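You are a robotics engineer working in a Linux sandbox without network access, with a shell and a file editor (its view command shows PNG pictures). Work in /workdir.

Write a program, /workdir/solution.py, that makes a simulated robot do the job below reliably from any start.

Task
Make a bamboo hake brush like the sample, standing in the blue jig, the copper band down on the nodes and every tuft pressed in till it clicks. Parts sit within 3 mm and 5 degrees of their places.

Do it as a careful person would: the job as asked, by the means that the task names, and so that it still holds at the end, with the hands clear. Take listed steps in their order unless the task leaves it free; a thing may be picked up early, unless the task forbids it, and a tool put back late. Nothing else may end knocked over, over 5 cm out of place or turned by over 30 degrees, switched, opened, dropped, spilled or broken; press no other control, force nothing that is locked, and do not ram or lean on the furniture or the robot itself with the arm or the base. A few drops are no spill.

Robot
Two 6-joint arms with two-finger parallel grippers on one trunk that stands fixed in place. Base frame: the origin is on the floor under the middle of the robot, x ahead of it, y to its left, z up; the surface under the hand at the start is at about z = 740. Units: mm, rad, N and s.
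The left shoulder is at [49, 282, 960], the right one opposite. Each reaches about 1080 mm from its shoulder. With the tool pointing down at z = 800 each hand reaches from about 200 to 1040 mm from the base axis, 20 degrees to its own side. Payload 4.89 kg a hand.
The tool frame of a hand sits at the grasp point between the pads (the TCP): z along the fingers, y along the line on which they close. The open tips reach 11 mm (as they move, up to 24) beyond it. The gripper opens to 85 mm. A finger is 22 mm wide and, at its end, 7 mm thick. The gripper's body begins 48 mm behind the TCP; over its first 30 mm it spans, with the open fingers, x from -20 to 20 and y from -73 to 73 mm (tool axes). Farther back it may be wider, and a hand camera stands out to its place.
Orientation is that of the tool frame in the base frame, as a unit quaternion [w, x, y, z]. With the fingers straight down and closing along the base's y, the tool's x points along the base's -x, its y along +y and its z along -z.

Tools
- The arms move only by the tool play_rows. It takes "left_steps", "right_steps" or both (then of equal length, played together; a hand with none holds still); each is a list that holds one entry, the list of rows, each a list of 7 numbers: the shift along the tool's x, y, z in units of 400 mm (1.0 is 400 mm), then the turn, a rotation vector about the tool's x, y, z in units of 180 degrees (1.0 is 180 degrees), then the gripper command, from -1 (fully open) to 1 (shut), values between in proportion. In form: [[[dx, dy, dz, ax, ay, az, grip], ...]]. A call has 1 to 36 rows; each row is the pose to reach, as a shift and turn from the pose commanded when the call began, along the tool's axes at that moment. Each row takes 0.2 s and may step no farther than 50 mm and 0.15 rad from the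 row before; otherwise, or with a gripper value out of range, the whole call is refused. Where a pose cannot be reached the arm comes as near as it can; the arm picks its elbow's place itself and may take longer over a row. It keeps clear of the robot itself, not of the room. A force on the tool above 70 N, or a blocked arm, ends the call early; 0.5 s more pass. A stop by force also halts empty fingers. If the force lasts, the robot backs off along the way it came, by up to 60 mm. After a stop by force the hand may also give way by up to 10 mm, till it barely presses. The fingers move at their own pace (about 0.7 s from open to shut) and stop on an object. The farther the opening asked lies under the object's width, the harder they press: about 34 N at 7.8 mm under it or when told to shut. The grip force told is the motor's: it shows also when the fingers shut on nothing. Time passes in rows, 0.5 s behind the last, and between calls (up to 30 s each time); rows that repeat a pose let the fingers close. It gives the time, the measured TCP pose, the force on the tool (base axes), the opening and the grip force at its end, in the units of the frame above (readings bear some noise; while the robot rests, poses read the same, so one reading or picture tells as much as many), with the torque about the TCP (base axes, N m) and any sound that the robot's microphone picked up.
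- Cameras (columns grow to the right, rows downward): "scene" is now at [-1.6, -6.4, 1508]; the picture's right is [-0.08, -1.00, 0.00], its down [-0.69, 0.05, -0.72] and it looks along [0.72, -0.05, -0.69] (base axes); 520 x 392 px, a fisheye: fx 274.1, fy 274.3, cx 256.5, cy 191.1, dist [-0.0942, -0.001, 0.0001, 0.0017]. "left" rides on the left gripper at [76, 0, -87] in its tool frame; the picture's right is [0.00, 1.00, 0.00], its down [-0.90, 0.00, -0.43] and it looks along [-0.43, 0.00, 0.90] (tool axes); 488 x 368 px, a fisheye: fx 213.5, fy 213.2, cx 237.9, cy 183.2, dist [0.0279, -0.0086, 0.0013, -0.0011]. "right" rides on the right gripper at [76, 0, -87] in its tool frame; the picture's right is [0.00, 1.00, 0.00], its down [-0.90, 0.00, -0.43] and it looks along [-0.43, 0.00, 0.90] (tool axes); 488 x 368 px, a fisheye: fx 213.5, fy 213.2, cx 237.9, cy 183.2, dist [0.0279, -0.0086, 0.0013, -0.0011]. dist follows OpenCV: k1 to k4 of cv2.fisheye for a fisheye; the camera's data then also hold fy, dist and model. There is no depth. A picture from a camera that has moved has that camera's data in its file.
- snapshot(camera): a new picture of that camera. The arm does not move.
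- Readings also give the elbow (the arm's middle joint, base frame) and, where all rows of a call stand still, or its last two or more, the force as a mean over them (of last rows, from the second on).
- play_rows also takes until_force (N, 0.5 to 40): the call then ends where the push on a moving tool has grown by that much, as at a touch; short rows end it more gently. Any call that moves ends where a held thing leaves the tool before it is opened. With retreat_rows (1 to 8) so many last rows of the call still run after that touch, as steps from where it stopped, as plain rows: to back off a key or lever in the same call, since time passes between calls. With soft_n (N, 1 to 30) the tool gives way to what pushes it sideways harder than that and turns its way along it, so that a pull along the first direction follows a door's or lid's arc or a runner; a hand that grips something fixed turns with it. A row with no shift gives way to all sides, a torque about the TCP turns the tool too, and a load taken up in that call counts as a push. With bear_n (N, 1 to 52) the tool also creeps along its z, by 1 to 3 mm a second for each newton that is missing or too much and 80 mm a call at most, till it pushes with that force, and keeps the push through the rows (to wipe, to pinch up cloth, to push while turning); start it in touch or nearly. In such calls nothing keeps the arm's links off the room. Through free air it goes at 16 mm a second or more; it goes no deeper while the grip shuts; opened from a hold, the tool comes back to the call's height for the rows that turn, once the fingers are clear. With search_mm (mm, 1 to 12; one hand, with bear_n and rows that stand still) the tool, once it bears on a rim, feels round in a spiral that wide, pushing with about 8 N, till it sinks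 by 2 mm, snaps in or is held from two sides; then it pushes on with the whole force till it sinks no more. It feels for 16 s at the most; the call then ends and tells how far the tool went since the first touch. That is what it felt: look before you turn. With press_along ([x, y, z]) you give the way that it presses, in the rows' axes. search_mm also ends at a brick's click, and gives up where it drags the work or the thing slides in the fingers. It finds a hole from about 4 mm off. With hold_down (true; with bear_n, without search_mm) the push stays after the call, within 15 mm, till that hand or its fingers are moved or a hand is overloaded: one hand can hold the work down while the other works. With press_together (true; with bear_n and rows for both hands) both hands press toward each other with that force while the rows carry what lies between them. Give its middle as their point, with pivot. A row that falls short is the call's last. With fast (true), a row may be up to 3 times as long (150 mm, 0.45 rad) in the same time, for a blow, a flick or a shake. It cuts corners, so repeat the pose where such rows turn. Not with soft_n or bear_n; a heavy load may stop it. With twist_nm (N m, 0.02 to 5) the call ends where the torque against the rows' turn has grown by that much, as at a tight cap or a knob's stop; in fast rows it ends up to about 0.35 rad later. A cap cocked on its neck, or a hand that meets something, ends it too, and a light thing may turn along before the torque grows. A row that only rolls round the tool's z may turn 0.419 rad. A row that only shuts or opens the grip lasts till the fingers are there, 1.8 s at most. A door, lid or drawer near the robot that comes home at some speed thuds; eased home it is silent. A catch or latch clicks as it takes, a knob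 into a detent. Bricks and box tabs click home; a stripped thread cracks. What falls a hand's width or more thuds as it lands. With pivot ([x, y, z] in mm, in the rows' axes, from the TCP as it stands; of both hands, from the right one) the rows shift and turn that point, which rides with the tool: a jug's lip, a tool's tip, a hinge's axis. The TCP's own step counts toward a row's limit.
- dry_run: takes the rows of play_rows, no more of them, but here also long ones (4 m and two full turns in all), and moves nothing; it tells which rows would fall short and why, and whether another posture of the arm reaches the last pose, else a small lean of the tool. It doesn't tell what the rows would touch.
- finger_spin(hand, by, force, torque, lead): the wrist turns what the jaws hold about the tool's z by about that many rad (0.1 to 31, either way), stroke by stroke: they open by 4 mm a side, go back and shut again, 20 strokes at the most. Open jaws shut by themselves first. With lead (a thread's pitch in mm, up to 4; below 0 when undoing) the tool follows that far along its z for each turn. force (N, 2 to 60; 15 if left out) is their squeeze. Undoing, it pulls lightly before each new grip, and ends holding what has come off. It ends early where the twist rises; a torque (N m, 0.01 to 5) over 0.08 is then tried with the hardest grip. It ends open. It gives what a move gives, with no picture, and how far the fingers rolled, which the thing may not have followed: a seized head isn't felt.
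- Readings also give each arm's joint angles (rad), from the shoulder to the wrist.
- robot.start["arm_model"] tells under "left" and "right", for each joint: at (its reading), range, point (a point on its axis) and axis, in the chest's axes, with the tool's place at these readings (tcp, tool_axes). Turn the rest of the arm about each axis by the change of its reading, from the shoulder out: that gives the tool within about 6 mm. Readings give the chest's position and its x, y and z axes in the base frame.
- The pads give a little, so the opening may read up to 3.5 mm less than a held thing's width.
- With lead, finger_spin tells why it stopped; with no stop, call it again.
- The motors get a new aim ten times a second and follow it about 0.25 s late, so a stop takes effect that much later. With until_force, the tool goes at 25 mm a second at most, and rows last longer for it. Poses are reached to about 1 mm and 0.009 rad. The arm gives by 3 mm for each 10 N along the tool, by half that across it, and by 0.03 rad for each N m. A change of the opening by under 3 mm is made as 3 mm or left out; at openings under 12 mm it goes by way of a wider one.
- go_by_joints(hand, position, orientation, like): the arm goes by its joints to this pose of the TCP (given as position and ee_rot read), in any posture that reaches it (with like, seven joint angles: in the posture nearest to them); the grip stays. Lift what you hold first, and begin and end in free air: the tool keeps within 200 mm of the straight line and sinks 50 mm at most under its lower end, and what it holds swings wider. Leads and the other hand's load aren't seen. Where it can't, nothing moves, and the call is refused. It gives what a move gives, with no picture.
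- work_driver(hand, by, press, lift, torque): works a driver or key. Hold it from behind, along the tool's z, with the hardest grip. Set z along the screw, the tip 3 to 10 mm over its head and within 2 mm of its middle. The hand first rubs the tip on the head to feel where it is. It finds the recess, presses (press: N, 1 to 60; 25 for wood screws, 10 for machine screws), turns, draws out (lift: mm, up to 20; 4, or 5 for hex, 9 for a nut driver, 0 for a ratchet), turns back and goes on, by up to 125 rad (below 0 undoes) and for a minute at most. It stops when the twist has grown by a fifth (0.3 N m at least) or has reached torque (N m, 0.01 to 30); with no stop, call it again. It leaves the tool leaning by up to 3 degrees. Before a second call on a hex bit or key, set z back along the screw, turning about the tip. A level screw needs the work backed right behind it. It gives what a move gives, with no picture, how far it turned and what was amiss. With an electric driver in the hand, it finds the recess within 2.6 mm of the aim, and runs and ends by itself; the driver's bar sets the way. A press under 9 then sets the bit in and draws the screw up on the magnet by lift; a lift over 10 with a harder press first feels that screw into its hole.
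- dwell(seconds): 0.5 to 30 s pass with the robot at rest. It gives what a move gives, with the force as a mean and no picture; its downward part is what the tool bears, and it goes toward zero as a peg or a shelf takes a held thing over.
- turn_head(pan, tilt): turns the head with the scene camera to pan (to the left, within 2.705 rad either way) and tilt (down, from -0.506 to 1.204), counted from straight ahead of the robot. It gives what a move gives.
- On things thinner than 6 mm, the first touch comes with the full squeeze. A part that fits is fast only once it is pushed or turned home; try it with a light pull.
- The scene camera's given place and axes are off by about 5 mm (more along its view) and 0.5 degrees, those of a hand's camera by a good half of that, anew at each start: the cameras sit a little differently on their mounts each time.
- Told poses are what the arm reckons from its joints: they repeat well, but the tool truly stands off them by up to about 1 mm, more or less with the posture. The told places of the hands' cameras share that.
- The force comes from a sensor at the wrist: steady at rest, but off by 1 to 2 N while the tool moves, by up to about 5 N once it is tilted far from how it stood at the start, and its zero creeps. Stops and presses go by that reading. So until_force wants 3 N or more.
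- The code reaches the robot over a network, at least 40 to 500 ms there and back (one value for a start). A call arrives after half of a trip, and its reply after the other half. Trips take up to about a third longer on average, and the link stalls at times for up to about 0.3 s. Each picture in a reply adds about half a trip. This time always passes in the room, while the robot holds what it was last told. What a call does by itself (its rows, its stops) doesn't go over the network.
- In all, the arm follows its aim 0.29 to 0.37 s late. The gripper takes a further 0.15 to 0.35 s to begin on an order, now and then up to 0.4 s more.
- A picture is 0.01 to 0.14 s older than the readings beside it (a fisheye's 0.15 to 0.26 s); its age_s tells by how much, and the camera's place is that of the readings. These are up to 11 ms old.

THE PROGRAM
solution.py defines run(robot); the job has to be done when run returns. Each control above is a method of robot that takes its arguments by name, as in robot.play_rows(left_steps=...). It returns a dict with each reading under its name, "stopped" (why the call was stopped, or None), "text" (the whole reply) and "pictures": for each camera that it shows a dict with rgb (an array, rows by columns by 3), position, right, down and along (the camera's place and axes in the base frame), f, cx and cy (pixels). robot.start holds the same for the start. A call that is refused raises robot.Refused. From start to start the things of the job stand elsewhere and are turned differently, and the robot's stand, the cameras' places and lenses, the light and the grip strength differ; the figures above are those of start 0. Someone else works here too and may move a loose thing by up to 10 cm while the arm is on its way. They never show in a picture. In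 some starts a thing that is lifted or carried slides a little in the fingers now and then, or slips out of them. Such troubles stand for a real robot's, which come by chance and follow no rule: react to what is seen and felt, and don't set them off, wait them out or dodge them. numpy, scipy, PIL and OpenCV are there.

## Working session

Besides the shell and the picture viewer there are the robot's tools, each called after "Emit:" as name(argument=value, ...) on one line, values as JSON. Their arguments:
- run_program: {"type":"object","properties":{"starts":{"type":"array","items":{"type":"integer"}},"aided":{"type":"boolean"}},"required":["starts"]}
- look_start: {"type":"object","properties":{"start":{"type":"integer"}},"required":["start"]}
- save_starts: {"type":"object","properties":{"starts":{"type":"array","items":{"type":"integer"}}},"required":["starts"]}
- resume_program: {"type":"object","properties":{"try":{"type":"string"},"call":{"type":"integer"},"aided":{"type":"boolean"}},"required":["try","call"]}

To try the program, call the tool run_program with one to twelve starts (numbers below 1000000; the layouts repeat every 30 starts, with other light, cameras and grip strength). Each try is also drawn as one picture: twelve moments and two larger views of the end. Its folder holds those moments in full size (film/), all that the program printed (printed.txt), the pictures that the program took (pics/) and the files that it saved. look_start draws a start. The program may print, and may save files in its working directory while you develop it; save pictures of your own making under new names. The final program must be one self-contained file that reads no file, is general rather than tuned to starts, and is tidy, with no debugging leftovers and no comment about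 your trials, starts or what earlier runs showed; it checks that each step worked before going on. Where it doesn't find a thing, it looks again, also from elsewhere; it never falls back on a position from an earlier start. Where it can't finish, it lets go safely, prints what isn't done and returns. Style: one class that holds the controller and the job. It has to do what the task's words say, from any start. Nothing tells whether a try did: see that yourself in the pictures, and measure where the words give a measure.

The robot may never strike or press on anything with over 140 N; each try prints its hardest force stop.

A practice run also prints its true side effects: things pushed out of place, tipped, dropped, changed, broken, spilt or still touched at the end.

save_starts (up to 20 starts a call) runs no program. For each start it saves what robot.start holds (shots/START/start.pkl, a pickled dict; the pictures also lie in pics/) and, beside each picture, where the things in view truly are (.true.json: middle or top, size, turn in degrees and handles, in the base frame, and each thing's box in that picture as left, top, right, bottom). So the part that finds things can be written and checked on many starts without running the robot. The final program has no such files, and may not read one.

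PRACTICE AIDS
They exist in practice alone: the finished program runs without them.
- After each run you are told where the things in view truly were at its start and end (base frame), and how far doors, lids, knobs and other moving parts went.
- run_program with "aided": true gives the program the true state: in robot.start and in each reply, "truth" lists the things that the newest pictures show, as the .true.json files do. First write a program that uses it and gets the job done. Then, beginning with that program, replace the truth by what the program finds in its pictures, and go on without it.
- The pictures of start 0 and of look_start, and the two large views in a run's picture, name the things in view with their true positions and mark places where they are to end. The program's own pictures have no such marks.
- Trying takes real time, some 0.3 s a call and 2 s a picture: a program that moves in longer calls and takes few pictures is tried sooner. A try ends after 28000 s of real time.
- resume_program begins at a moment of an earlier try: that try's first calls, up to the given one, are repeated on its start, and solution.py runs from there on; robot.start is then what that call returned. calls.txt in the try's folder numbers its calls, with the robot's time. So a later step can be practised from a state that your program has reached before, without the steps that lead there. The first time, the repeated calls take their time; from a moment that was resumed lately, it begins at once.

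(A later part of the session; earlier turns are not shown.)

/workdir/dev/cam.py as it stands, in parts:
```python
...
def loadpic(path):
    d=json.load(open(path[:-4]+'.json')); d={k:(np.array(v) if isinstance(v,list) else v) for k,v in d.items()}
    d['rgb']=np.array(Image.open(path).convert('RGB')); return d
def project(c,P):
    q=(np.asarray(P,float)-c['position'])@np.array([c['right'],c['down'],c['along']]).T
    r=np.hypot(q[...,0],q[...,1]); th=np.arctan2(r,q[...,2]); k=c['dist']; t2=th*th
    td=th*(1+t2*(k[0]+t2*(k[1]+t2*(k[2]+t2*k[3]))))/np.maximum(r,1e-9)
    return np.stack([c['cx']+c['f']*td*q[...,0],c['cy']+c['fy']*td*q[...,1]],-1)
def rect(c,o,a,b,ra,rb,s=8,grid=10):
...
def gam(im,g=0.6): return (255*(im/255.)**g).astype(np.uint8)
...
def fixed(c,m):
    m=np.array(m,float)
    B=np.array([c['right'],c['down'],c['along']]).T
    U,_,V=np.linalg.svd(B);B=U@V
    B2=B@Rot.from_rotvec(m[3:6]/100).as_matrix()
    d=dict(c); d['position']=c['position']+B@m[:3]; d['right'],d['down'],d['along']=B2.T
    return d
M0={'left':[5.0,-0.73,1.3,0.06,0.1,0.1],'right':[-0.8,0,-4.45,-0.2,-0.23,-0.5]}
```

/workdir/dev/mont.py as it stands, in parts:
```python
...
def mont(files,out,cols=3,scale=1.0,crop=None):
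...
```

```bash
cd /workdir; cat runs/009_start0/printed.txt | sed 's/stopped in row [0-9]* (.* hand): the force on the tool changed by as much as was asked; the commanded pose now lies on the row.s line, as far along as the tool got/UF/' | cut -c1-520
```

```text
at pipe t 147.2 p [650.1  17.2 881.6] err [ 0.2 -1.   0.1] [ 0.    0.16 -0.32] F [-0.1, 0.5, 0.0] w 30.0 0.0 stop  T [-0.05, -0.01, 0.01] []
      TRUE bamboo pipe [650.0, 18.0, 855.0] -90.0 0 [795.0, 915.0]
      TRUE bamboo pipe [650.0, 1.0, 827.0] -90.0 0 [767.0, 887.0]
      TRUE bamboo pipe [650.0, -15.0, 827.0] -90.0 0 [767.0, 887.0]
      TRUE bamboo pipe [650.0, -32.0, 827.0] -90.0 0 [767.0, 887.0]
      TRUE bamboo pipe [650.0, -48.0, 827.0] -90.0 0 [767.0, 887.0]
pipe 0 0.6: depth 14.1 t 156.7 p [650.9  18.4 891.4] err [ 1.  -0.4 -0.1] [0.   0.16 0.16] F [-0.2, 0.4, -0.3] w 12.8 33.8 stop  T [-0.04, -0.03, 0.01] []
pipe 0 1.0: depth 13.8 t 163.4 p [650.8  18.7 891.7] err [ 0.9 -0.5  0.2] [0.   0.16 0.16] F [0.3, 0.3, 0.2] w 12.8 34.1 stop  T [-0.04, 0.04, 0.0] []
pipe 0 1.5: depth 14.1 t 170.0 p [650.4  19.3 891.4] err [ 0.5 -0.4 -0.1] [0.   0.16 0.16] F [0.6, -0.1, 0.0] w 12.8 33.6 stop  T [0.02, 0.08, -0.01] []
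pipe 0 2.2: depth 13.9 t 176.6 p [650.5  19.6 891.6] err [ 0.6 -0.8  0.1] [0.   0.16 0.16] F [0.7, -0.7, 0.4] w 12.8 34.3 stop  T [-0.03, 0.1, -0.01] []
pipe 0.6 0: depth 1.8 t 181.3 p [651.3  17.9 903.7] err [ 0.8 -0.3  0. ] [0.08 0.24 0.16] F [-0.6, -0.5, -0.2] w 12.8 33.4 stop UF"]
pipe 1.0 0: depth 2.1 t 185.9 p [651.6  18.  903.4] err [ 0.7 -0.2  0. ] [0.   0.16 0.16] F [0.1, 0.5, -0.6] w 12.8 33.8 stop UF"]
pipe 1.5 0: depth 1.8 t 190.6 p [651.8  18.  903.7] err [ 0.4 -0.2  0. ] [0.   0.16 0.16] F [-0.1, 0.1, 0.0] w 12.8 34.1 stop UF"]
pipe 2.2 0: depth 1.2 t 194.9 p [652.2  17.7 904.3] err [ 0.1 -0.5  0. ] [0.   0.32 0.16] F [-0.3, 0.1, 0.3] w 12.8 33.6 stop UF"]
search t 217.2 p [650.   20.  880.9] err [0. 0. 0.] [-0.24 -0.41 -0.81] F [0.5, -1.8, 5.4] w 12.8 34.0 stop  T [-0.26, 0.1, -0.03] ['the left tool went since the first touch: [-0.4, 0.2, -0.8]']
      TRUE bamboo pipe [650.0, 19.0, 827.0] -73.0 0 [767.0, 887.0]
      TRUE bamboo pipe [650.0, 3.0, 827.0] -90.0 0 [767.0, 887.0]
      TRUE bamboo pipe [650.0, -14.0, 827.0] -90.0 0 [767.0, 887.0]
      TRUE bamboo pipe [651.0, -31.0, 827.0] -90.0 0 [767.0, 887.0]
      TRUE bamboo pipe [650.0, -47.0, 827.0] -90.0 0 [767.0, 887.0]
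open t 219.9 p [650.1  20.  881. ] err [0.1 0.  0.1] [-0.41 -0.24 -0.81] F [0.8, 0.4, 0.0] w 30.4 0.0 stop  T [-0.04, 0.11, -0.03] []
      TRUE walnut butt bar [650.0, -14.0, 777.0] -90.0 0 [763.0, 791.0]
      TRUE bamboo pipe [651.0, 19.0, 827.0] -73.0 0 [767.0, 887.0]
      TRUE bamboo pipe [650.0, 2.0, 827.0] -90.0 0 [767.0, 887.0]
      TRUE bamboo pipe [650.0, -14.0, 827.0] -90.0 0 [767.0, 887.0]
      TRUE bamboo pipe [651.0, -31.0, 827.0] -90.0 0 [767.0, 887.0]
      TRUE bamboo pipe [650.0, -47.0, 827.0] -90.0 0 [767.0, 887.0]
real 204.93843960762024
at band t 230.6 p [ 715.2 -192.1  775.8] err [ 0.4 -0.4  0.3] [ 0.07  0.15 -0.29] F [0.3, -0.4, -0.2] w 45.2 0.0 stop  T [0.05, 0.03, -0.01] []
band 0 0.8: depth 12.6 t 244.3 p [650.9 -14.2 900.9] err [ 0.  -0.3 -0.6] [ 0.  0. -0.] F [0.2, 0.3, 0.3] w 22.8 33.9 stop  T [-0.05, 0.03, -0.01] []
band 0 1.5: depth 12.1 t 250.5 p [651.  -13.1 901.4] err [ 0.1  0.1 -0.1] [ 0.  0. -0.] F [0.8, -0.4, -0.4] w 22.8 34.0 stop  T [0.05, 0.1, 0.0] []
band 0 2.2: depth 12.2 t 256.9 p [650.9 -12.7 901.3] err [ 0.  -0.2 -0.2] [ 0.  0. -0.] F [0.3, -0.3, -0.6] w 22.8 33.9 stop  T [0.04, 0.04, -0.01] []
band 0 3: depth -0.1 t 261.1 p [651.2 -12.  913.6] err [ 0.4 -0.3  0. ] [-0.16 -0.   -0.  ] F [0.1, -0.3, 1.1] w 22.8 32.9 stop UF"]
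band 0.6 0: depth 12.5 t 267.4 p [652. -15. 901.] err [ 0.5 -0.3 -0.5] [ 0.  0. -0.] F [0.3, 0.3, -0.4] w 22.8 33.5 stop  T [-0.04, 0.04, 0.0] []
band 1.0 0: depth 12.1 t 273.6 p [651.8 -15.  901.4] err [-0.1 -0.3 -0.1] [ 0.  0. -0.] F [0.1, -0.3, -0.6] w 22.8 34.0 stop  T [0.06, 0.01, -0.01] []
band 1.5 0: depth 12.0 t 279.8 p [652.5 -14.9 901.5] err [ 0.1 -0.2  0. ] [ 0.  0. -0.] F [-0.3, -0.2, -0.3] w 22.8 33.6 stop  T [0.03, -0.04, 0.0] []
band 2.2 0: depth -0.2 t 284.0 p [653.6 -14.8 913.7] err [ 0.5 -0.2  0. ] [ 0.  0. -0.] F [0.2, 0.0, 0.3] w 22.8 33.5 stop UF"]
      TRUE bamboo pipe [651.0, 19.0, 827.0] -73.0 0 [767.0, 887.0]
      TRUE bamboo pipe [650.0, 2.0, 827.0] -90.0 0 [767.0, 887.0]
      TRUE bamboo pipe [650.0, -14.0, 827.0] -90.0 0 [767.0, 887.0]
      TRUE bamboo pipe [651.0, -31.0, 827.0] -90.0 0 [767.0, 887.0]
      TRUE bamboo pipe [650.0, -47.0, 827.0] -90.0 0 [767.0, 887.0]
      TRUE copper band [653.0, -14.0, 897.0] 90.0 0 [890.0, 905.0]
search t 307.4 p [652.3 -13.9 864.7] err [0. 0. 0.] [ 0.   -0.16 -0.  ] F [-0.2, -0.5, 5.6] w 22.8 34.0 stop  T [0.02, -0.01, -0.01] ['the right tool went since the first touch: [-0.5, -0.1, -0.4]']
      TRUE bamboo pipe [652.0, 19.0, 827.0] -73.0 1 [767.0, 887.0]
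      TRUE bamboo pipe [652.0, 3.0, 827.0] -74.0 2 [767.0, 887.0]
      TRUE bamboo pipe [652.0, -14.0, 827.0] -73.0 1 [767.0, 887.0]
      TRUE bamboo pipe [652.0, -30.0, 827.0] -73.0 2 [767.0, 887.0]
      TRUE bamboo pipe [652.0, -46.0, 827.0] -73.0 2 [767.0, 887.0]
      TRUE copper band [652.0, -13.0, 845.0] 90.0 0 [838.0, 853.0]
open t 310.0 p [652.3 -13.9 864.9] err [0.  0.  0.2] [ 0.  0. -0.] F [-0.3, -0.1, 0.0] w 40.0 0.2 stop  T [0.03, -0.05, 0.0] []
      TRUE bamboo pipe [651.0, 18.0, 827.0] -74.0 0 [767.0, 887.0]
      TRUE bamboo pipe [651.0, 2.0, 827.0] -74.0 0 [767.0, 887.0]
      TRUE bamboo pipe [651.0, -14.0, 827.0] -74.0 0 [767.0, 887.0]
      TRUE bamboo pipe [651.0, -31.0, 827.0] -73.0 0 [767.0, 887.0]
      TRUE bamboo pipe [651.0, -46.0, 827.0] -73.0 1 [767.0, 887.0]
      TRUE copper band [650.0, -14.0, 846.0] 90.0 1 [838.0, 853.0]
real 462.89150190353394
at tuft t 315.2 p [527.7 -35.9 795.9] err [-0.1  0.8 -2.6] [ 0.  0. -0.] F [0.2, 0.4, 0.3] w 32.0 0.0 stop  T [-0.05, 0.03, -0.01] []
tuft 0 0.6: depth 8.7 t 325.3 p [650.2 -13.7 927.8] err [-0.6  0.4 -2.7] [ 0.  0. -0.] F [-0.3, 0.2, 0.2] w 14.0 33.8 stop  T [-0.03, -0.04, -0.01] []
tuft 0 1.0: depth 8.7 t 330.3 p [650.5 -13.4 927.8] err [-0.4  0.2 -2.7] [ 0.  0. -0.] F [0.3, 0.3, 0.0] w 14.0 33.3 stop  T [-0.03, 0.02, -0.01] []
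tuft 0 1.5: depth 8.9 t 335.4 p [650.6 -12.3 927.6] err [-0.2  0.8 -2.9] [ 0.  0. -0.] F [0.0, -0.2, -0.1] w 14.0 34.2 stop  T [0.03, 0.0, -0.01] []
tuft 0 2.2: depth 8.5 t 340.4 p [650.6 -12.1 928. ] err [-0.2  0.3 -2.5] [ 0.  0. -0.] F [-0.1, 0.0, 0.0] w 14.0 34.4 stop  T [0.0, -0.01, 0.0] []
tuft 0 -1: depth 2.4 t 344.6 p [650.6 -15.  934.1] err [-0.2  0.7  0. ] [ 0.  0. -0.] F [0.5, 0.6, 0.7] w 14.0 33.6 stop UF"]
tuft 0 -1.5: depth 2.5 t 349.5 p [650.8 -15.8 934. ] err [-0.1  0.3  0. ] [ 0.  0. -0.] F [0.1, -0.4, 1.0] w 14.0 33.3 stop stopped in row 10  T [0.03, 0.01, -0.01] ["UF"]
tuft 0 -2.2: depth 2.5 t 354.3 p [651.4 -16.6 934. ] err [0.5 0.2 0. ] [ 0.  0. -0.] F [0.2, 0.3, 1.0] w 14.0 34.0 stop stopped in row 10  T [-0.06, 0.02, -0.02] ["UF"]
tuft 1.0 0: depth 2.5 t 359.0 p [652.4 -14.6 934. ] err [0.5 0.1 0. ] [ 0.  0. -0.] F [0.0, -0.3, 0.7] w 14.0 33.5 stop UF"]
tuft 1.5 0: depth 2.4 t 363.8 p [652.8 -14.2 934.1] err [0.4 0.5 0. ] [ 0.  0. -0.] F [-0.4, -0.1, 1.5] w 14.0 33.8 stop UF"]
tuft 2.2 0: depth 2.5 t 368.7 p [654.  -14.1 934. ] err [0.9 0.6 0. ] [ 0.  0. -0.] F [0.3, -0.2, 1.5] w 14.0 33.7 stop stopped in row 10  T [0.03, 0.02, -0.01] ["UF"]
tuft -1.5 0: depth 6.1 t 373.7 p [650.6 -14.  930.4] err [ 1.2  0.7 -0.1] [ 0.  0. -0.] F [0.1, 0.5, -0.1] w 14.0 32.7 stop  T [-0.06, 0.01, -0.01] []
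search t 393.6 p [653.  -10.6 933.4] err [0. 0. 0.] [ 0.41 -0.41 -0.65] F [0.5, 0.1, 8.3] w 14.0 33.6 stop  T [0.05, 0.05, -0.01] ['the right tool went since the first touch: [0.3, -0.1, -0.1]']
      TRUE goat hair tuft [570.0, -348.0, 773.0] 123.0 0 [749.0, 798.0]
      TRUE goat hair tuft [653.0, -11.0, 911.0] -169.0 1 [886.0, 935.0]
      TRUE goat hair tuft [523.0, -74.0, 773.0] -157.0 0 [749.0, 798.0]
      TRUE goat hair tuft [606.0, -410.0, 756.0] -10.0 88 [746.0, 765.0]
      TRUE goat hair tuft [587.0, -419.0, 773.0] 93.0 0 [749.0, 798.0]
open t 396.7 p [652.9 -10.6 933.9] err [-0.1  0.   0.5] [ 0.41 -0.41 -0.65] F [0.4, -0.2, -0.1] w 30.4 0.1 stop  T [0.03, 0.06, -0.01] []
      TRUE goat hair tuft [570.0, -348.0, 773.0] 123.0 0 [749.0, 798.0]
      TRUE goat hair tuft [648.0, -20.0, 906.0] -176.0 16 [879.0, 932.0]
      TRUE goat hair tuft [523.0, -74.0, 773.0] -157.0 0 [749.0, 798.0]
      TRUE goat hair tuft [606.0, -410.0, 756.0] -10.0 88 [746.0, 765.0]
      TRUE goat hair tuft [587.0, -419.0, 773.0] 93.0 0 [749.0, 798.0]
real 688.8535060882568
```

```bash
cd /workdir; cat > dev/col.py <<'E'
import sys,pickle,json; sys.path.insert(0,'dev')
from cam import *
np.set_printoptions(suppress=True,precision=2,linewidth=200)
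def things(s):
    T={}
    for c in ['scene','left','right']:
        for t in json.load(open(f'shots/{s}/pics/000_{c}.true.json'))['things']: T[(t['name'],tuple(t['centre']))]=t
    return list(T.values())
if __name__=='__main__':
  for s in range(30):
    d=pickle.load(open(f'shots/{s}/start.pkl','rb')); T=things(s)
    B=[t for t in T if 'sample' in t['name']][0]['centre']; J=np.array([B[0]-120,B[1]+305,749])
    for h in ('left','right'):
        c=d['pictures'][h]; im=c['rgb'].astype(float)
        def col(P):
            uv=np.round(project(c,J+np.array(P,float))).astype(int); uv=uv[(uv[:,0]>0)&(uv[:,0]<488)&(uv[:,1]>0)&(uv[:,1]<368)]
            return np.median(im[uv[:,1],uv[:,0]],0)
        sg=1 if h=='left' else -1
        w=col([[x,sg*y,0] for x in range(-150,60,10) for y in range(100,400,10)])
        j=col([[x,y,26] for x in (-28,28) for y in range(-60,60,5)])
        t=col([[x,sg*y,-9] for x in range(-280,-200,10) for y in range(100,400,10)])
        g=im.mean(-1); m=cv2.GaussianBlur(g,(0,0),2)
        f=lambda v:np.array([np.log(v.mean()/w.mean()),np.log(v[0]/v[1]/(w[0]/w[1])),np.log(v[1]/v[2]/(w[1]/w[2]))])
        print(s,h[0],'wood',w,'jig',j,f(j),'table',f(t),'noise %.1f'%(1.48*np.median(abs(g-m)[60:120,150:330])),'sharp %.0f'%np.percentile(np.hypot(*np.gradient(g/w.mean()*100))[200:300],99.5))
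E
python3 dev/col.py
```

```text
0 l wood [177. 148. 102.] jig [65.5 75.  79. ] [-0.67 -0.31 -0.42] table [ 0.04 -0.19 -0.24] noise 1.7 sharp 39
0 r wood [171. 139.  94.] jig [68.  76.  79.5] [-0.59 -0.32 -0.44] table [ 0.07 -0.19 -0.25] noise 1.4 sharp 41
1 l wood [170.  139.5 103. ] jig [63.  71.5 80. ] [-0.65 -0.32 -0.42] table [ 0.16 -0.19 -0.22] noise 1.8 sharp 30
1 r wood [216. 178. 129.] jig [ 90.  100.  108.5] [-0.56 -0.3  -0.4 ] table [ 0.05 -0.18 -0.21] noise 1.7 sharp 37
2 l wood [146.5 128.   94. ] jig [56. 68. 79.] [-0.6  -0.33 -0.46] table [ 0.13 -0.18 -0.24] noise 2.1 sharp 46
2 r wood [151.5 127.   90. ] jig [ 91.  103.5 114. ] [-0.18 -0.31 -0.44] table [ 0.12 -0.21 -0.24] noise 1.4 sharp 59
3 l wood [190.5 157.  113. ] jig [76. 85. 91.] [-0.6  -0.31 -0.4 ] table [ 0.06 -0.19 -0.22] noise 1.7 sharp 56
3 r wood [135. 109.  75.] jig [65. 72. 79.] [-0.39 -0.32 -0.47] table [ 0.13 -0.21 -0.26] noise 1.0 sharp 40
4 l wood [171.5 141.   97. ] jig [68. 75. 79.] [-0.61 -0.29 -0.43] table [ 0.16 -0.18 -0.24] noise 1.3 sharp 45
4 r wood [178. 150. 104.] jig [83.  92.5 98. ] [-0.46 -0.28 -0.42] table [-0.02 -0.18 -0.24] noise 1.5 sharp 42
5 l wood [201. 168. 116.] jig [ 89.  103.  109.5] [-0.48 -0.33 -0.43] table [-0.   -0.19 -0.22] noise 0.9 sharp 28
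5 r wood [176.5 143.   96. ] jig [ 89.   99.5 102. ] [-0.36 -0.32 -0.42] table [ 0.   -0.19 -0.24] noise 1.1 sharp 62
6 l wood [224.  185.5 139. ] jig [106.5 122.  138. ] [-0.4  -0.32 -0.41] table [ 0.05 -0.17 -0.2 ] noise 1.8 sharp 52
6 r wood [201. 167. 121.] jig [118. 132. 147.] [-0.21 -0.3  -0.43] table [-0.1  -0.17 -0.22] noise 2.4 sharp 48
7 l wood [252. 219. 160.] jig [115.5 137.  148. ] [-0.45 -0.31 -0.39] table [ 0.03 -0.17 -0.2 ] noise 1.2 sharp 31
7 r wood [223. 193. 138.] jig [133.  153.5 164. ] [-0.21 -0.29 -0.4 ] table [ 0.01 -0.19 -0.21] noise 1.4 sharp 47
8 l wood [185.  146.  101.5] jig [76. 80. 82.] [-0.6  -0.29 -0.39] table [ 0.09 -0.19 -0.23] noise 1.3 sharp 40
8 r wood [130. 105.  70.] jig [61.5 68.  70. ] [-0.42 -0.31 -0.43] table [ 0.06 -0.2  -0.24] noise 1.1 sharp 67
9 l wood [226. 189. 135.] jig [100. 115. 123.] [-0.49 -0.32 -0.4 ] table [ 0.04 -0.16 -0.2 ] noise 2.3 sharp 50
9 r wood [204.5 177.  125. ] jig [114.  135.5 148. ] [-0.24 -0.32 -0.44] table [-0.02 -0.19 -0.22] noise 0.8 sharp 62
10 l wood [195. 159. 111.] jig [86. 94. 99.] [-0.51 -0.29 -0.41] table [ 0.03 -0.18 -0.23] noise 1.3 sharp 35
10 r wood [187. 153. 107.] jig [ 88.  98. 106.] [-0.43 -0.31 -0.44] table [-0.   -0.19 -0.23] noise 1.6 sharp 50
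11 l wood [203. 172. 129.] jig [ 88.  103.  117.5] [-0.49 -0.32 -0.42] table [ 0.03 -0.17 -0.21] noise 2.4 sharp 34
11 r wood [169. 136.  94.] jig [ 95.  105.5 115. ] [-0.23 -0.32 -0.46] table [ 0.06 -0.19 -0.23] noise 1.9 sharp 55
12 l wood [239.5 196.  135. ] jig [ 94.  103.5 105. ] [-0.63 -0.3  -0.39] table [ 0.05 -0.18 -0.21] noise 2.6 sharp 39
12 r wood [177. 144.  94.] jig [92. 99. 99.] [-0.36 -0.28 -0.43] table [nan nan nan] noise 2.3 sharp 40
13 l wood [169. 138.  97.] jig [61.  69.5 77.5] [-0.66 -0.33 -0.46] table [ 0.13 -0.18 -0.24] noise 1.5 sharp 30
13 r wood [160. 131.  91.] jig [69.  78.5 85. ] [-0.5  -0.33 -0.44] table [ 0.06 -0.19 -0.23] noise 2.6 sharp 46
14 l wood [240. 192. 134.] jig [109.  120.5 127. ] [-0.46 -0.32 -0.41] table [ 0.02 -0.18 -0.21] noise 1.7 sharp 55
14 r wood [192. 154. 103.] jig [111. 121. 126.] [-0.23 -0.31 -0.44] table [ 0.04 -0.18 -0.24] noise 1.6 sharp 48
15 l wood [244. 204. 151.] jig [105.5 120.  131.5] [-0.52 -0.31 -0.39] table [ 0.05 -0.17 -0.19] noise 2.6 sharp 46
15 r wood [180. 147. 104.] jig [108.5 121.  131. ] [-0.18 -0.31 -0.43] table [ 0.01 -0.2  -0.23] noise 2.2 sharp 69
16 l wood [214. 176. 124.] jig [79.5 88.  91.5] [-0.69 -0.3  -0.39] table [ 0.09 -0.18 -0.21] noise 1.7 sharp 47
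16 r wood [175. 141.  98.] jig [75. 83. 87.] [-0.52 -0.32 -0.41] table [ 0.03 -0.2  -0.23] noise 2.2 sharp 68
17 l wood [187.5 155.  109. ] jig [77.5 88.  95. ] [-0.55 -0.32 -0.43] table [ 0.05 -0.18 -0.22] noise 1.3 sharp 35
17 r wood [172.  141.   94.5] jig [83.5 93.  98. ] [-0.4  -0.31 -0.45] table [ 0.06 -0.19 -0.25] noise 1.1 sharp 62
18 l wood [198. 165. 115.] jig [ 95.5 107.  111.5] [-0.42 -0.3  -0.4 ] table [ 0.03 -0.19 -0.22] noise 1.9 sharp 38
18 r wood [175. 142.  97.] jig [ 91.  101.  106.5] [-0.33 -0.31 -0.43] table [nan nan nan] noise 2.9 sharp 45
19 l wood [215. 178. 132.] jig [ 95.5 112.  125.5] [-0.46 -0.35 -0.41] table [ 0.07 -0.18 -0.18] noise 1.7 sharp 54
19 r wood [232.5 189.  136. ] jig [117.  132.5 147. ] [-0.34 -0.33 -0.43] table [-0.05 -0.19 -0.21] noise 2.0 sharp 32
20 l wood [181. 144. 103.] jig [72. 76. 83.] [-0.62 -0.28 -0.42] table [ 0.15 -0.19 -0.23] noise 1.2 sharp 40
20 r wood [215. 173. 121.] jig [85. 91. 97.] [-0.62 -0.29 -0.42] table [ 0.06 -0.18 -0.23] noise 0.9 sharp 59
21 l wood [200.  176.5 133. ] jig [ 86. 104. 117.] [-0.51 -0.32 -0.4 ] table [ 0.07 -0.18 -0.22] noise 1.4 sharp 38
21 r wood [132. 109.  75.] jig [74.  83.5 90. ] [-0.24 -0.31 -0.45] table [ 0.04 -0.21 -0.23] noise 1.2 sharp 50
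22 l wood [159.5 133.   93. ] jig [70.5 83.  89. ] [-0.46 -0.34 -0.43] table [ 0.12 -0.2  -0.22] noise 1.6 sharp 43
22 r wood [166.5 137.   94. ] jig [79.  87.  91.5] [-0.43 -0.29 -0.43] table [-0.05 -0.19 -0.23] noise 1.6 sharp 47
23 l wood [166. 146. 110.] jig [67.  80.5 93. ] [-0.56 -0.31 -0.43] table [ 0.02 -0.19 -0.23] noise 1.3 sharp 29
23 r wood [160. 121.  83.] jig [79.5 81.  85.5] [-0.39 -0.3  -0.43] table [ 0.1  -0.19 -0.23] noise 1.8 sharp 67
24 l wood [176. 148. 109.] jig [63. 72. 79.] [-0.7  -0.31 -0.4 ] table [ 0.08 -0.19 -0.22] noise 1.3 sharp 49
24 r wood [160. 130.  90.] jig [66.5 72.  76. ] [-0.57 -0.29 -0.42] table [ 0.09 -0.18 -0.25] noise 1.7 sharp 62
25 l wood [174. 144.  98.] jig [70.  79.5 83. ] [-0.58 -0.32 -0.43] table [ 0.06 -0.19 -0.22] noise 2.7 sharp 36
25 r wood [180. 149. 101.] jig [81. 91. 96.] [-0.47 -0.31 -0.44] table [ 0.   -0.18 -0.23] noise 2.0 sharp 46
26 l wood [159. 122.  84.] jig [69. 72. 75.] [-0.52 -0.31 -0.41] table [ 0.15 -0.19 -0.22] noise 1.6 sharp 47
26 r wood [216. 181. 129.] jig [ 95.  108.5 118. ] [-0.49 -0.31 -0.42] table [ 0.04 -0.18 -0.22] noise 2.8 sharp 58
27 l wood [175. 150. 107.] jig [71. 82. 90.] [-0.58 -0.3  -0.43] table [ 0.11 -0.19 -0.24] noise 4.0 sharp 59
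27 r wood [151.  126.5  89. ] jig [68.  77.5 82.5] [-0.47 -0.31 -0.41] table [ 0.05 -0.18 -0.21] noise 3.1 sharp 35
28 l wood [203.  169.  120.5] jig [ 82.   94.5 101. ] [-0.57 -0.33 -0.4 ] table [ 0.04 -0.18 -0.22] noise 2.4 sharp 45
28 r wood [140. 113.  76.] jig [81.  90.5 95. ] [-0.21 -0.33 -0.45] table [ 0.16 -0.22 -0.25] noise 1.5 sharp 52
29 l wood [218.  184.  133.5] jig [100. 118. 130.] [-0.43 -0.34 -0.42] table [ 0.03 -0.18 -0.21] noise 1.2 sharp 33
29 r wood [163. 136.  94.] jig [ 98. 109. 115.] [-0.2  -0.29 -0.42] table [ 0.   -0.18 -0.23] noise 1.9 sharp 56
numpy/_core/fromnumeric.py:3860: RuntimeWarning: Mean of empty slice.
  return _methods._mean(a, axis=axis, dtype=dtype,
numpy/_core/_methods.py:136: RuntimeWarning: invalid value encountered in divide
  ret = um.true_divide(
```

```bash
cd /workdir; cat > dev/col2.py <<'E'
import sys,pickle,json; sys.path.insert(0,'dev')
from cam import *; from mont import mont
def chroma(rgb):
    im=cv2.GaussianBlur(rgb.astype(np.float32),(0,0),0.7)+2
    L=np.log(im); a=L[...,0]-L[...,1]; b=L[...,1]-L[...,2]; v=np.log(im.mean(-1))
    m=(a>.1)&(a<.32)&(b>.27)&(b<.48)&(v>4.3)
    return a-np.median(a[m]),b-np.median(b[m]),v-np.median(v[m])
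def cm(x,r): return cv2.applyColorMap(np.clip(128+x/r*128,0,255).astype(np.uint8),cv2.COLORMAP_JET)[...,::-1]
if __name__=='__main__':
  ims=[]
  for f in sys.argv[1:]:
    c=loadpic(f); a,b,v=chroma(c['rgb']); ims+=[c['rgb'],cm(a,.7),cm(b,.5),cm(v,1.5)]
  mont(ims,'v/a.png',4)
E
python3 dev/col2.py runs/004_start0/pics/003_right.png runs/004_start0/pics/016_right.png runs/004_start0/pics/029_left.png runs/007_start0/pics/161_right.png shots/7/pics/000_left.png
```

```text
(no output)
```

View /workdir/v/a.png

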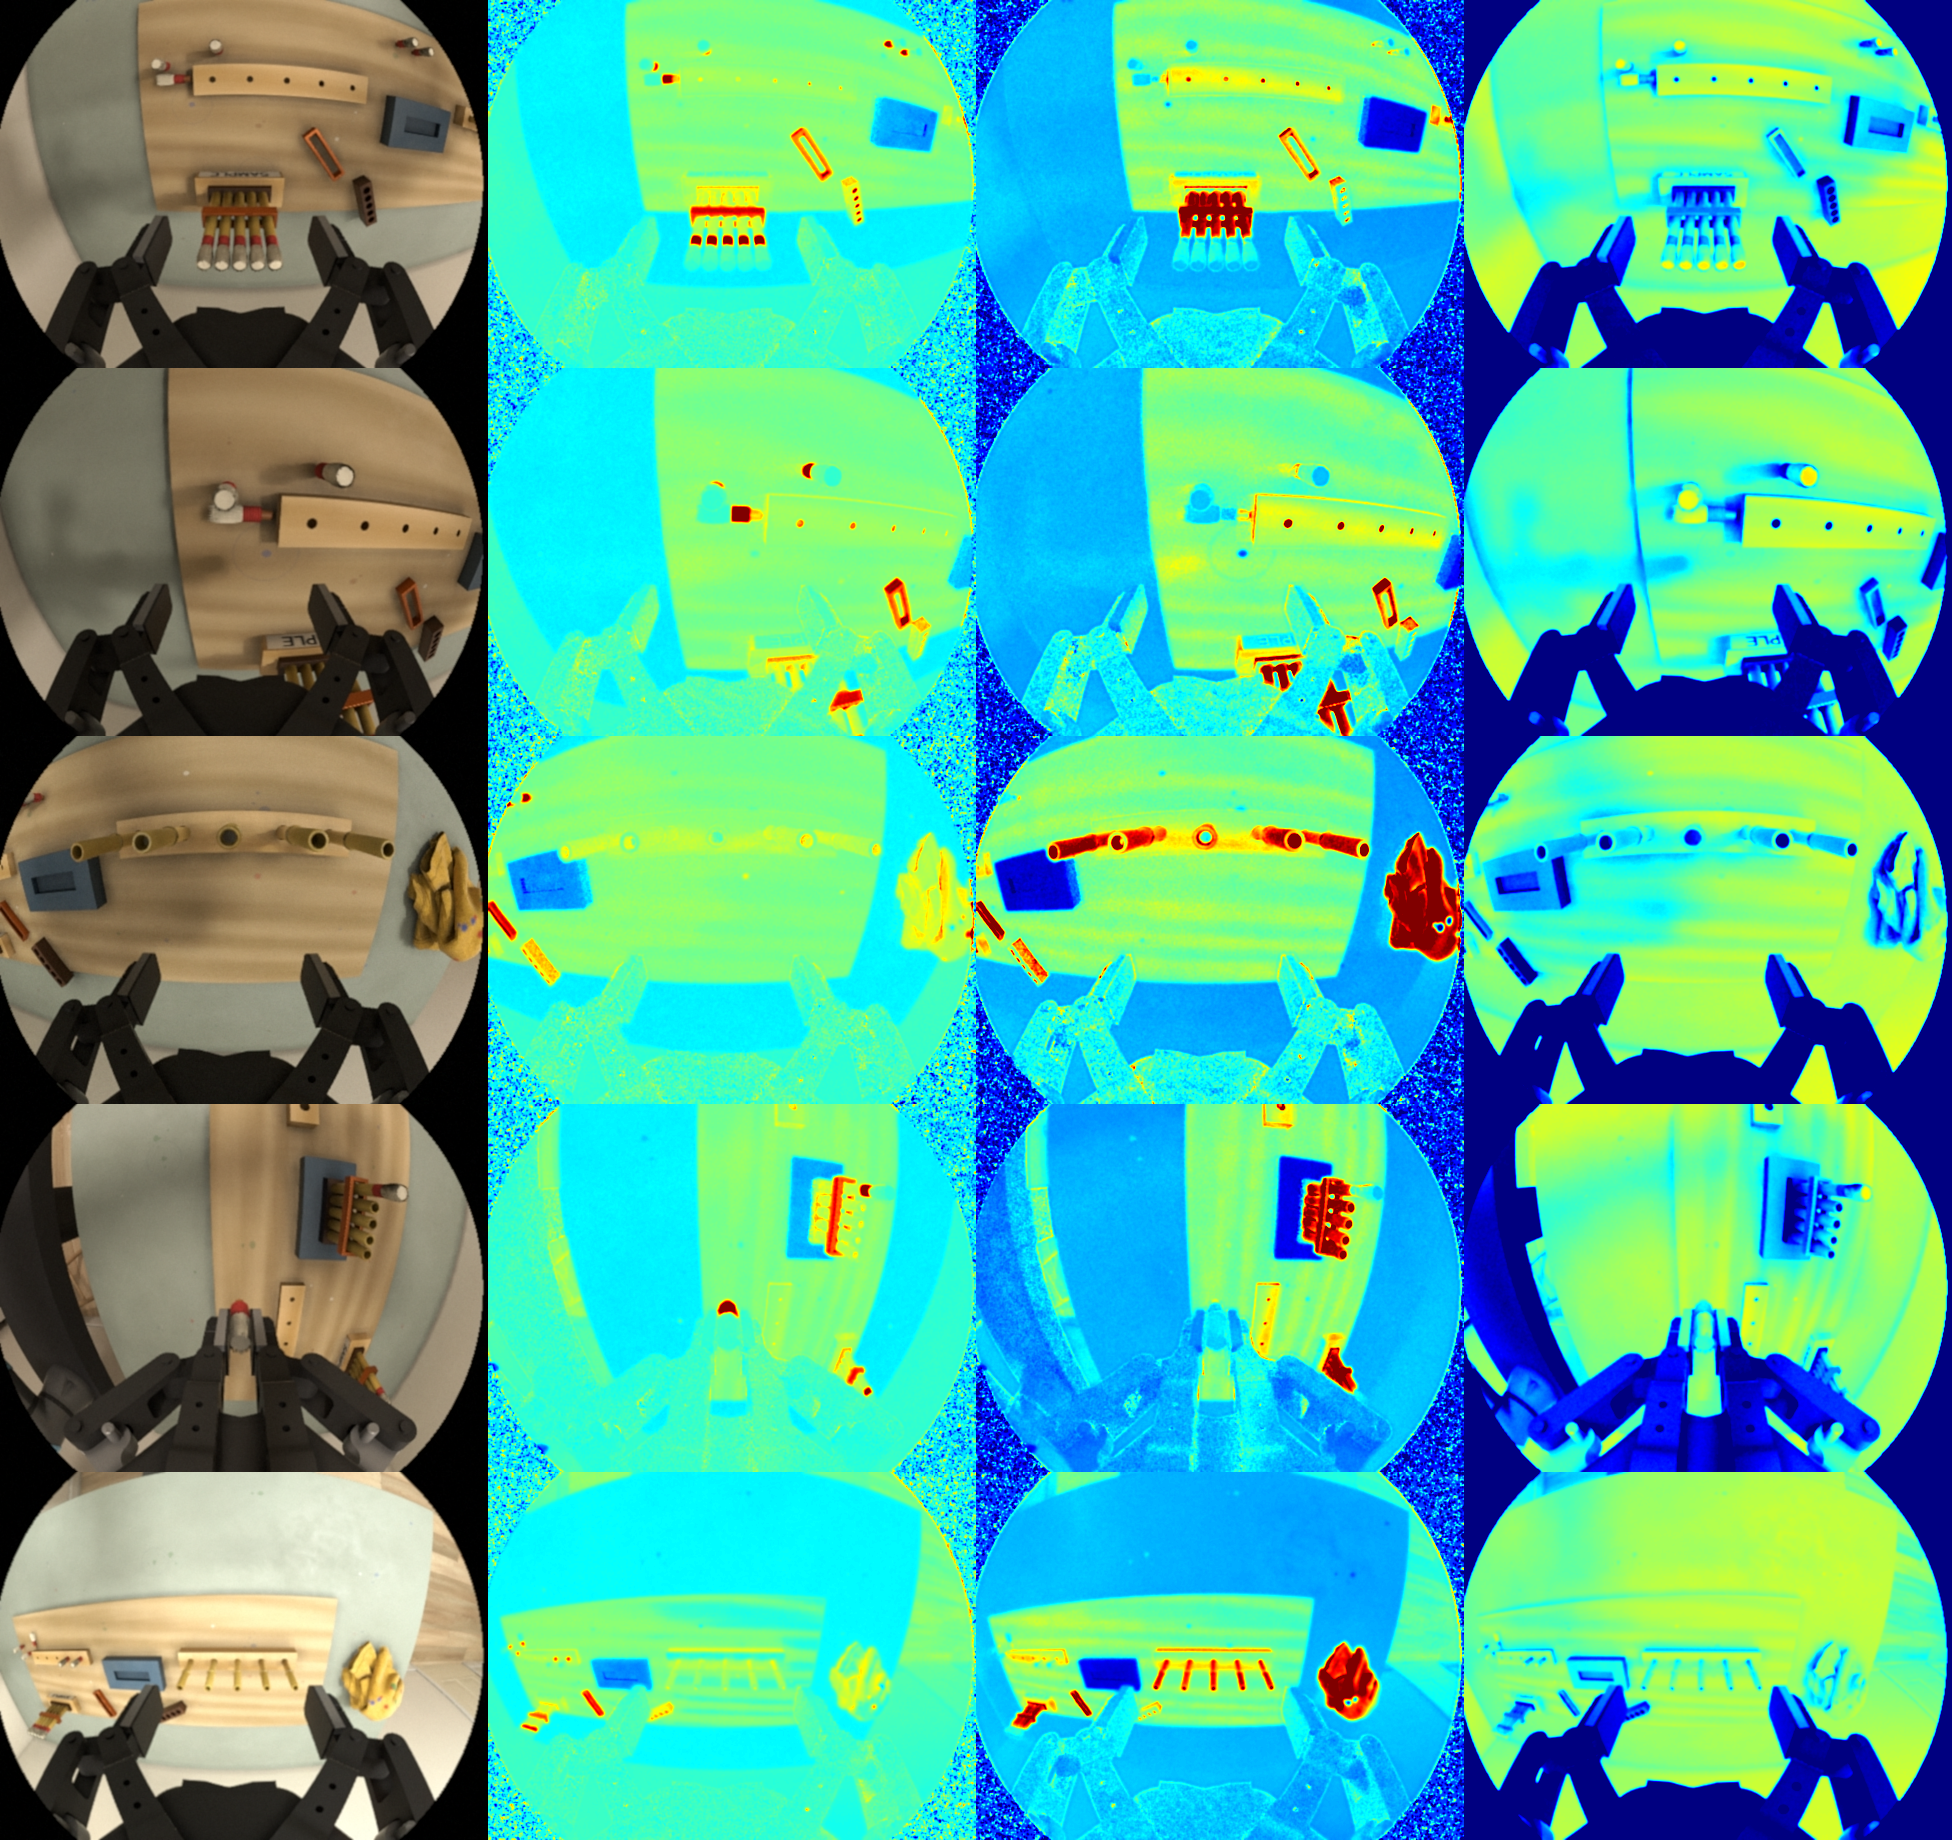

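```bash
cd /workdir; cat > dev/m1.py <<'E'
import sys; sys.path.insert(0,'dev')
from cam import *; from mont import mont
P='runs/004_start0/pics/'
def lp(n,P=P): return fixed(loadpic(P+n),M0[n[4:-4]])
X,Y=[1,0,0],[0,1,0]
ims=[gam(rect(lp('014_right.png'),[610.8,-258.6,765],Y,X,140,40,s=6,grid=10)),
 gam(rect(lp('029_left.png'),[610,229,777],Y,X,140,40,s=6,grid=10)),
 gam(rect(lp('003_right.png'),[770.8,-319.6,775],Y,X,140,40,s=6,grid=10)),
]
mont(ims,'v/a.png',1)
ims=[gam(rect(lp('104_left.png','runs/006_start0/pics/'),[650,-15,887],Y,X,45,12,s=20,grid=5)),
gam(rect(lp('016_right.png'),[606.8,-409.6,756],[np.sin(-.17),np.cos(.17),0],[np.cos(.17),np.sin(.17),0],45,14,s=20,grid=5)),
gam(rect(lp('016_right.png'),[570.8,-347.6,798],Y,X,45,14,s=20,grid=5))]
mont(ims,'v/b.png',1)
E
python3 dev/m1.py
```

```text
(no output)
```

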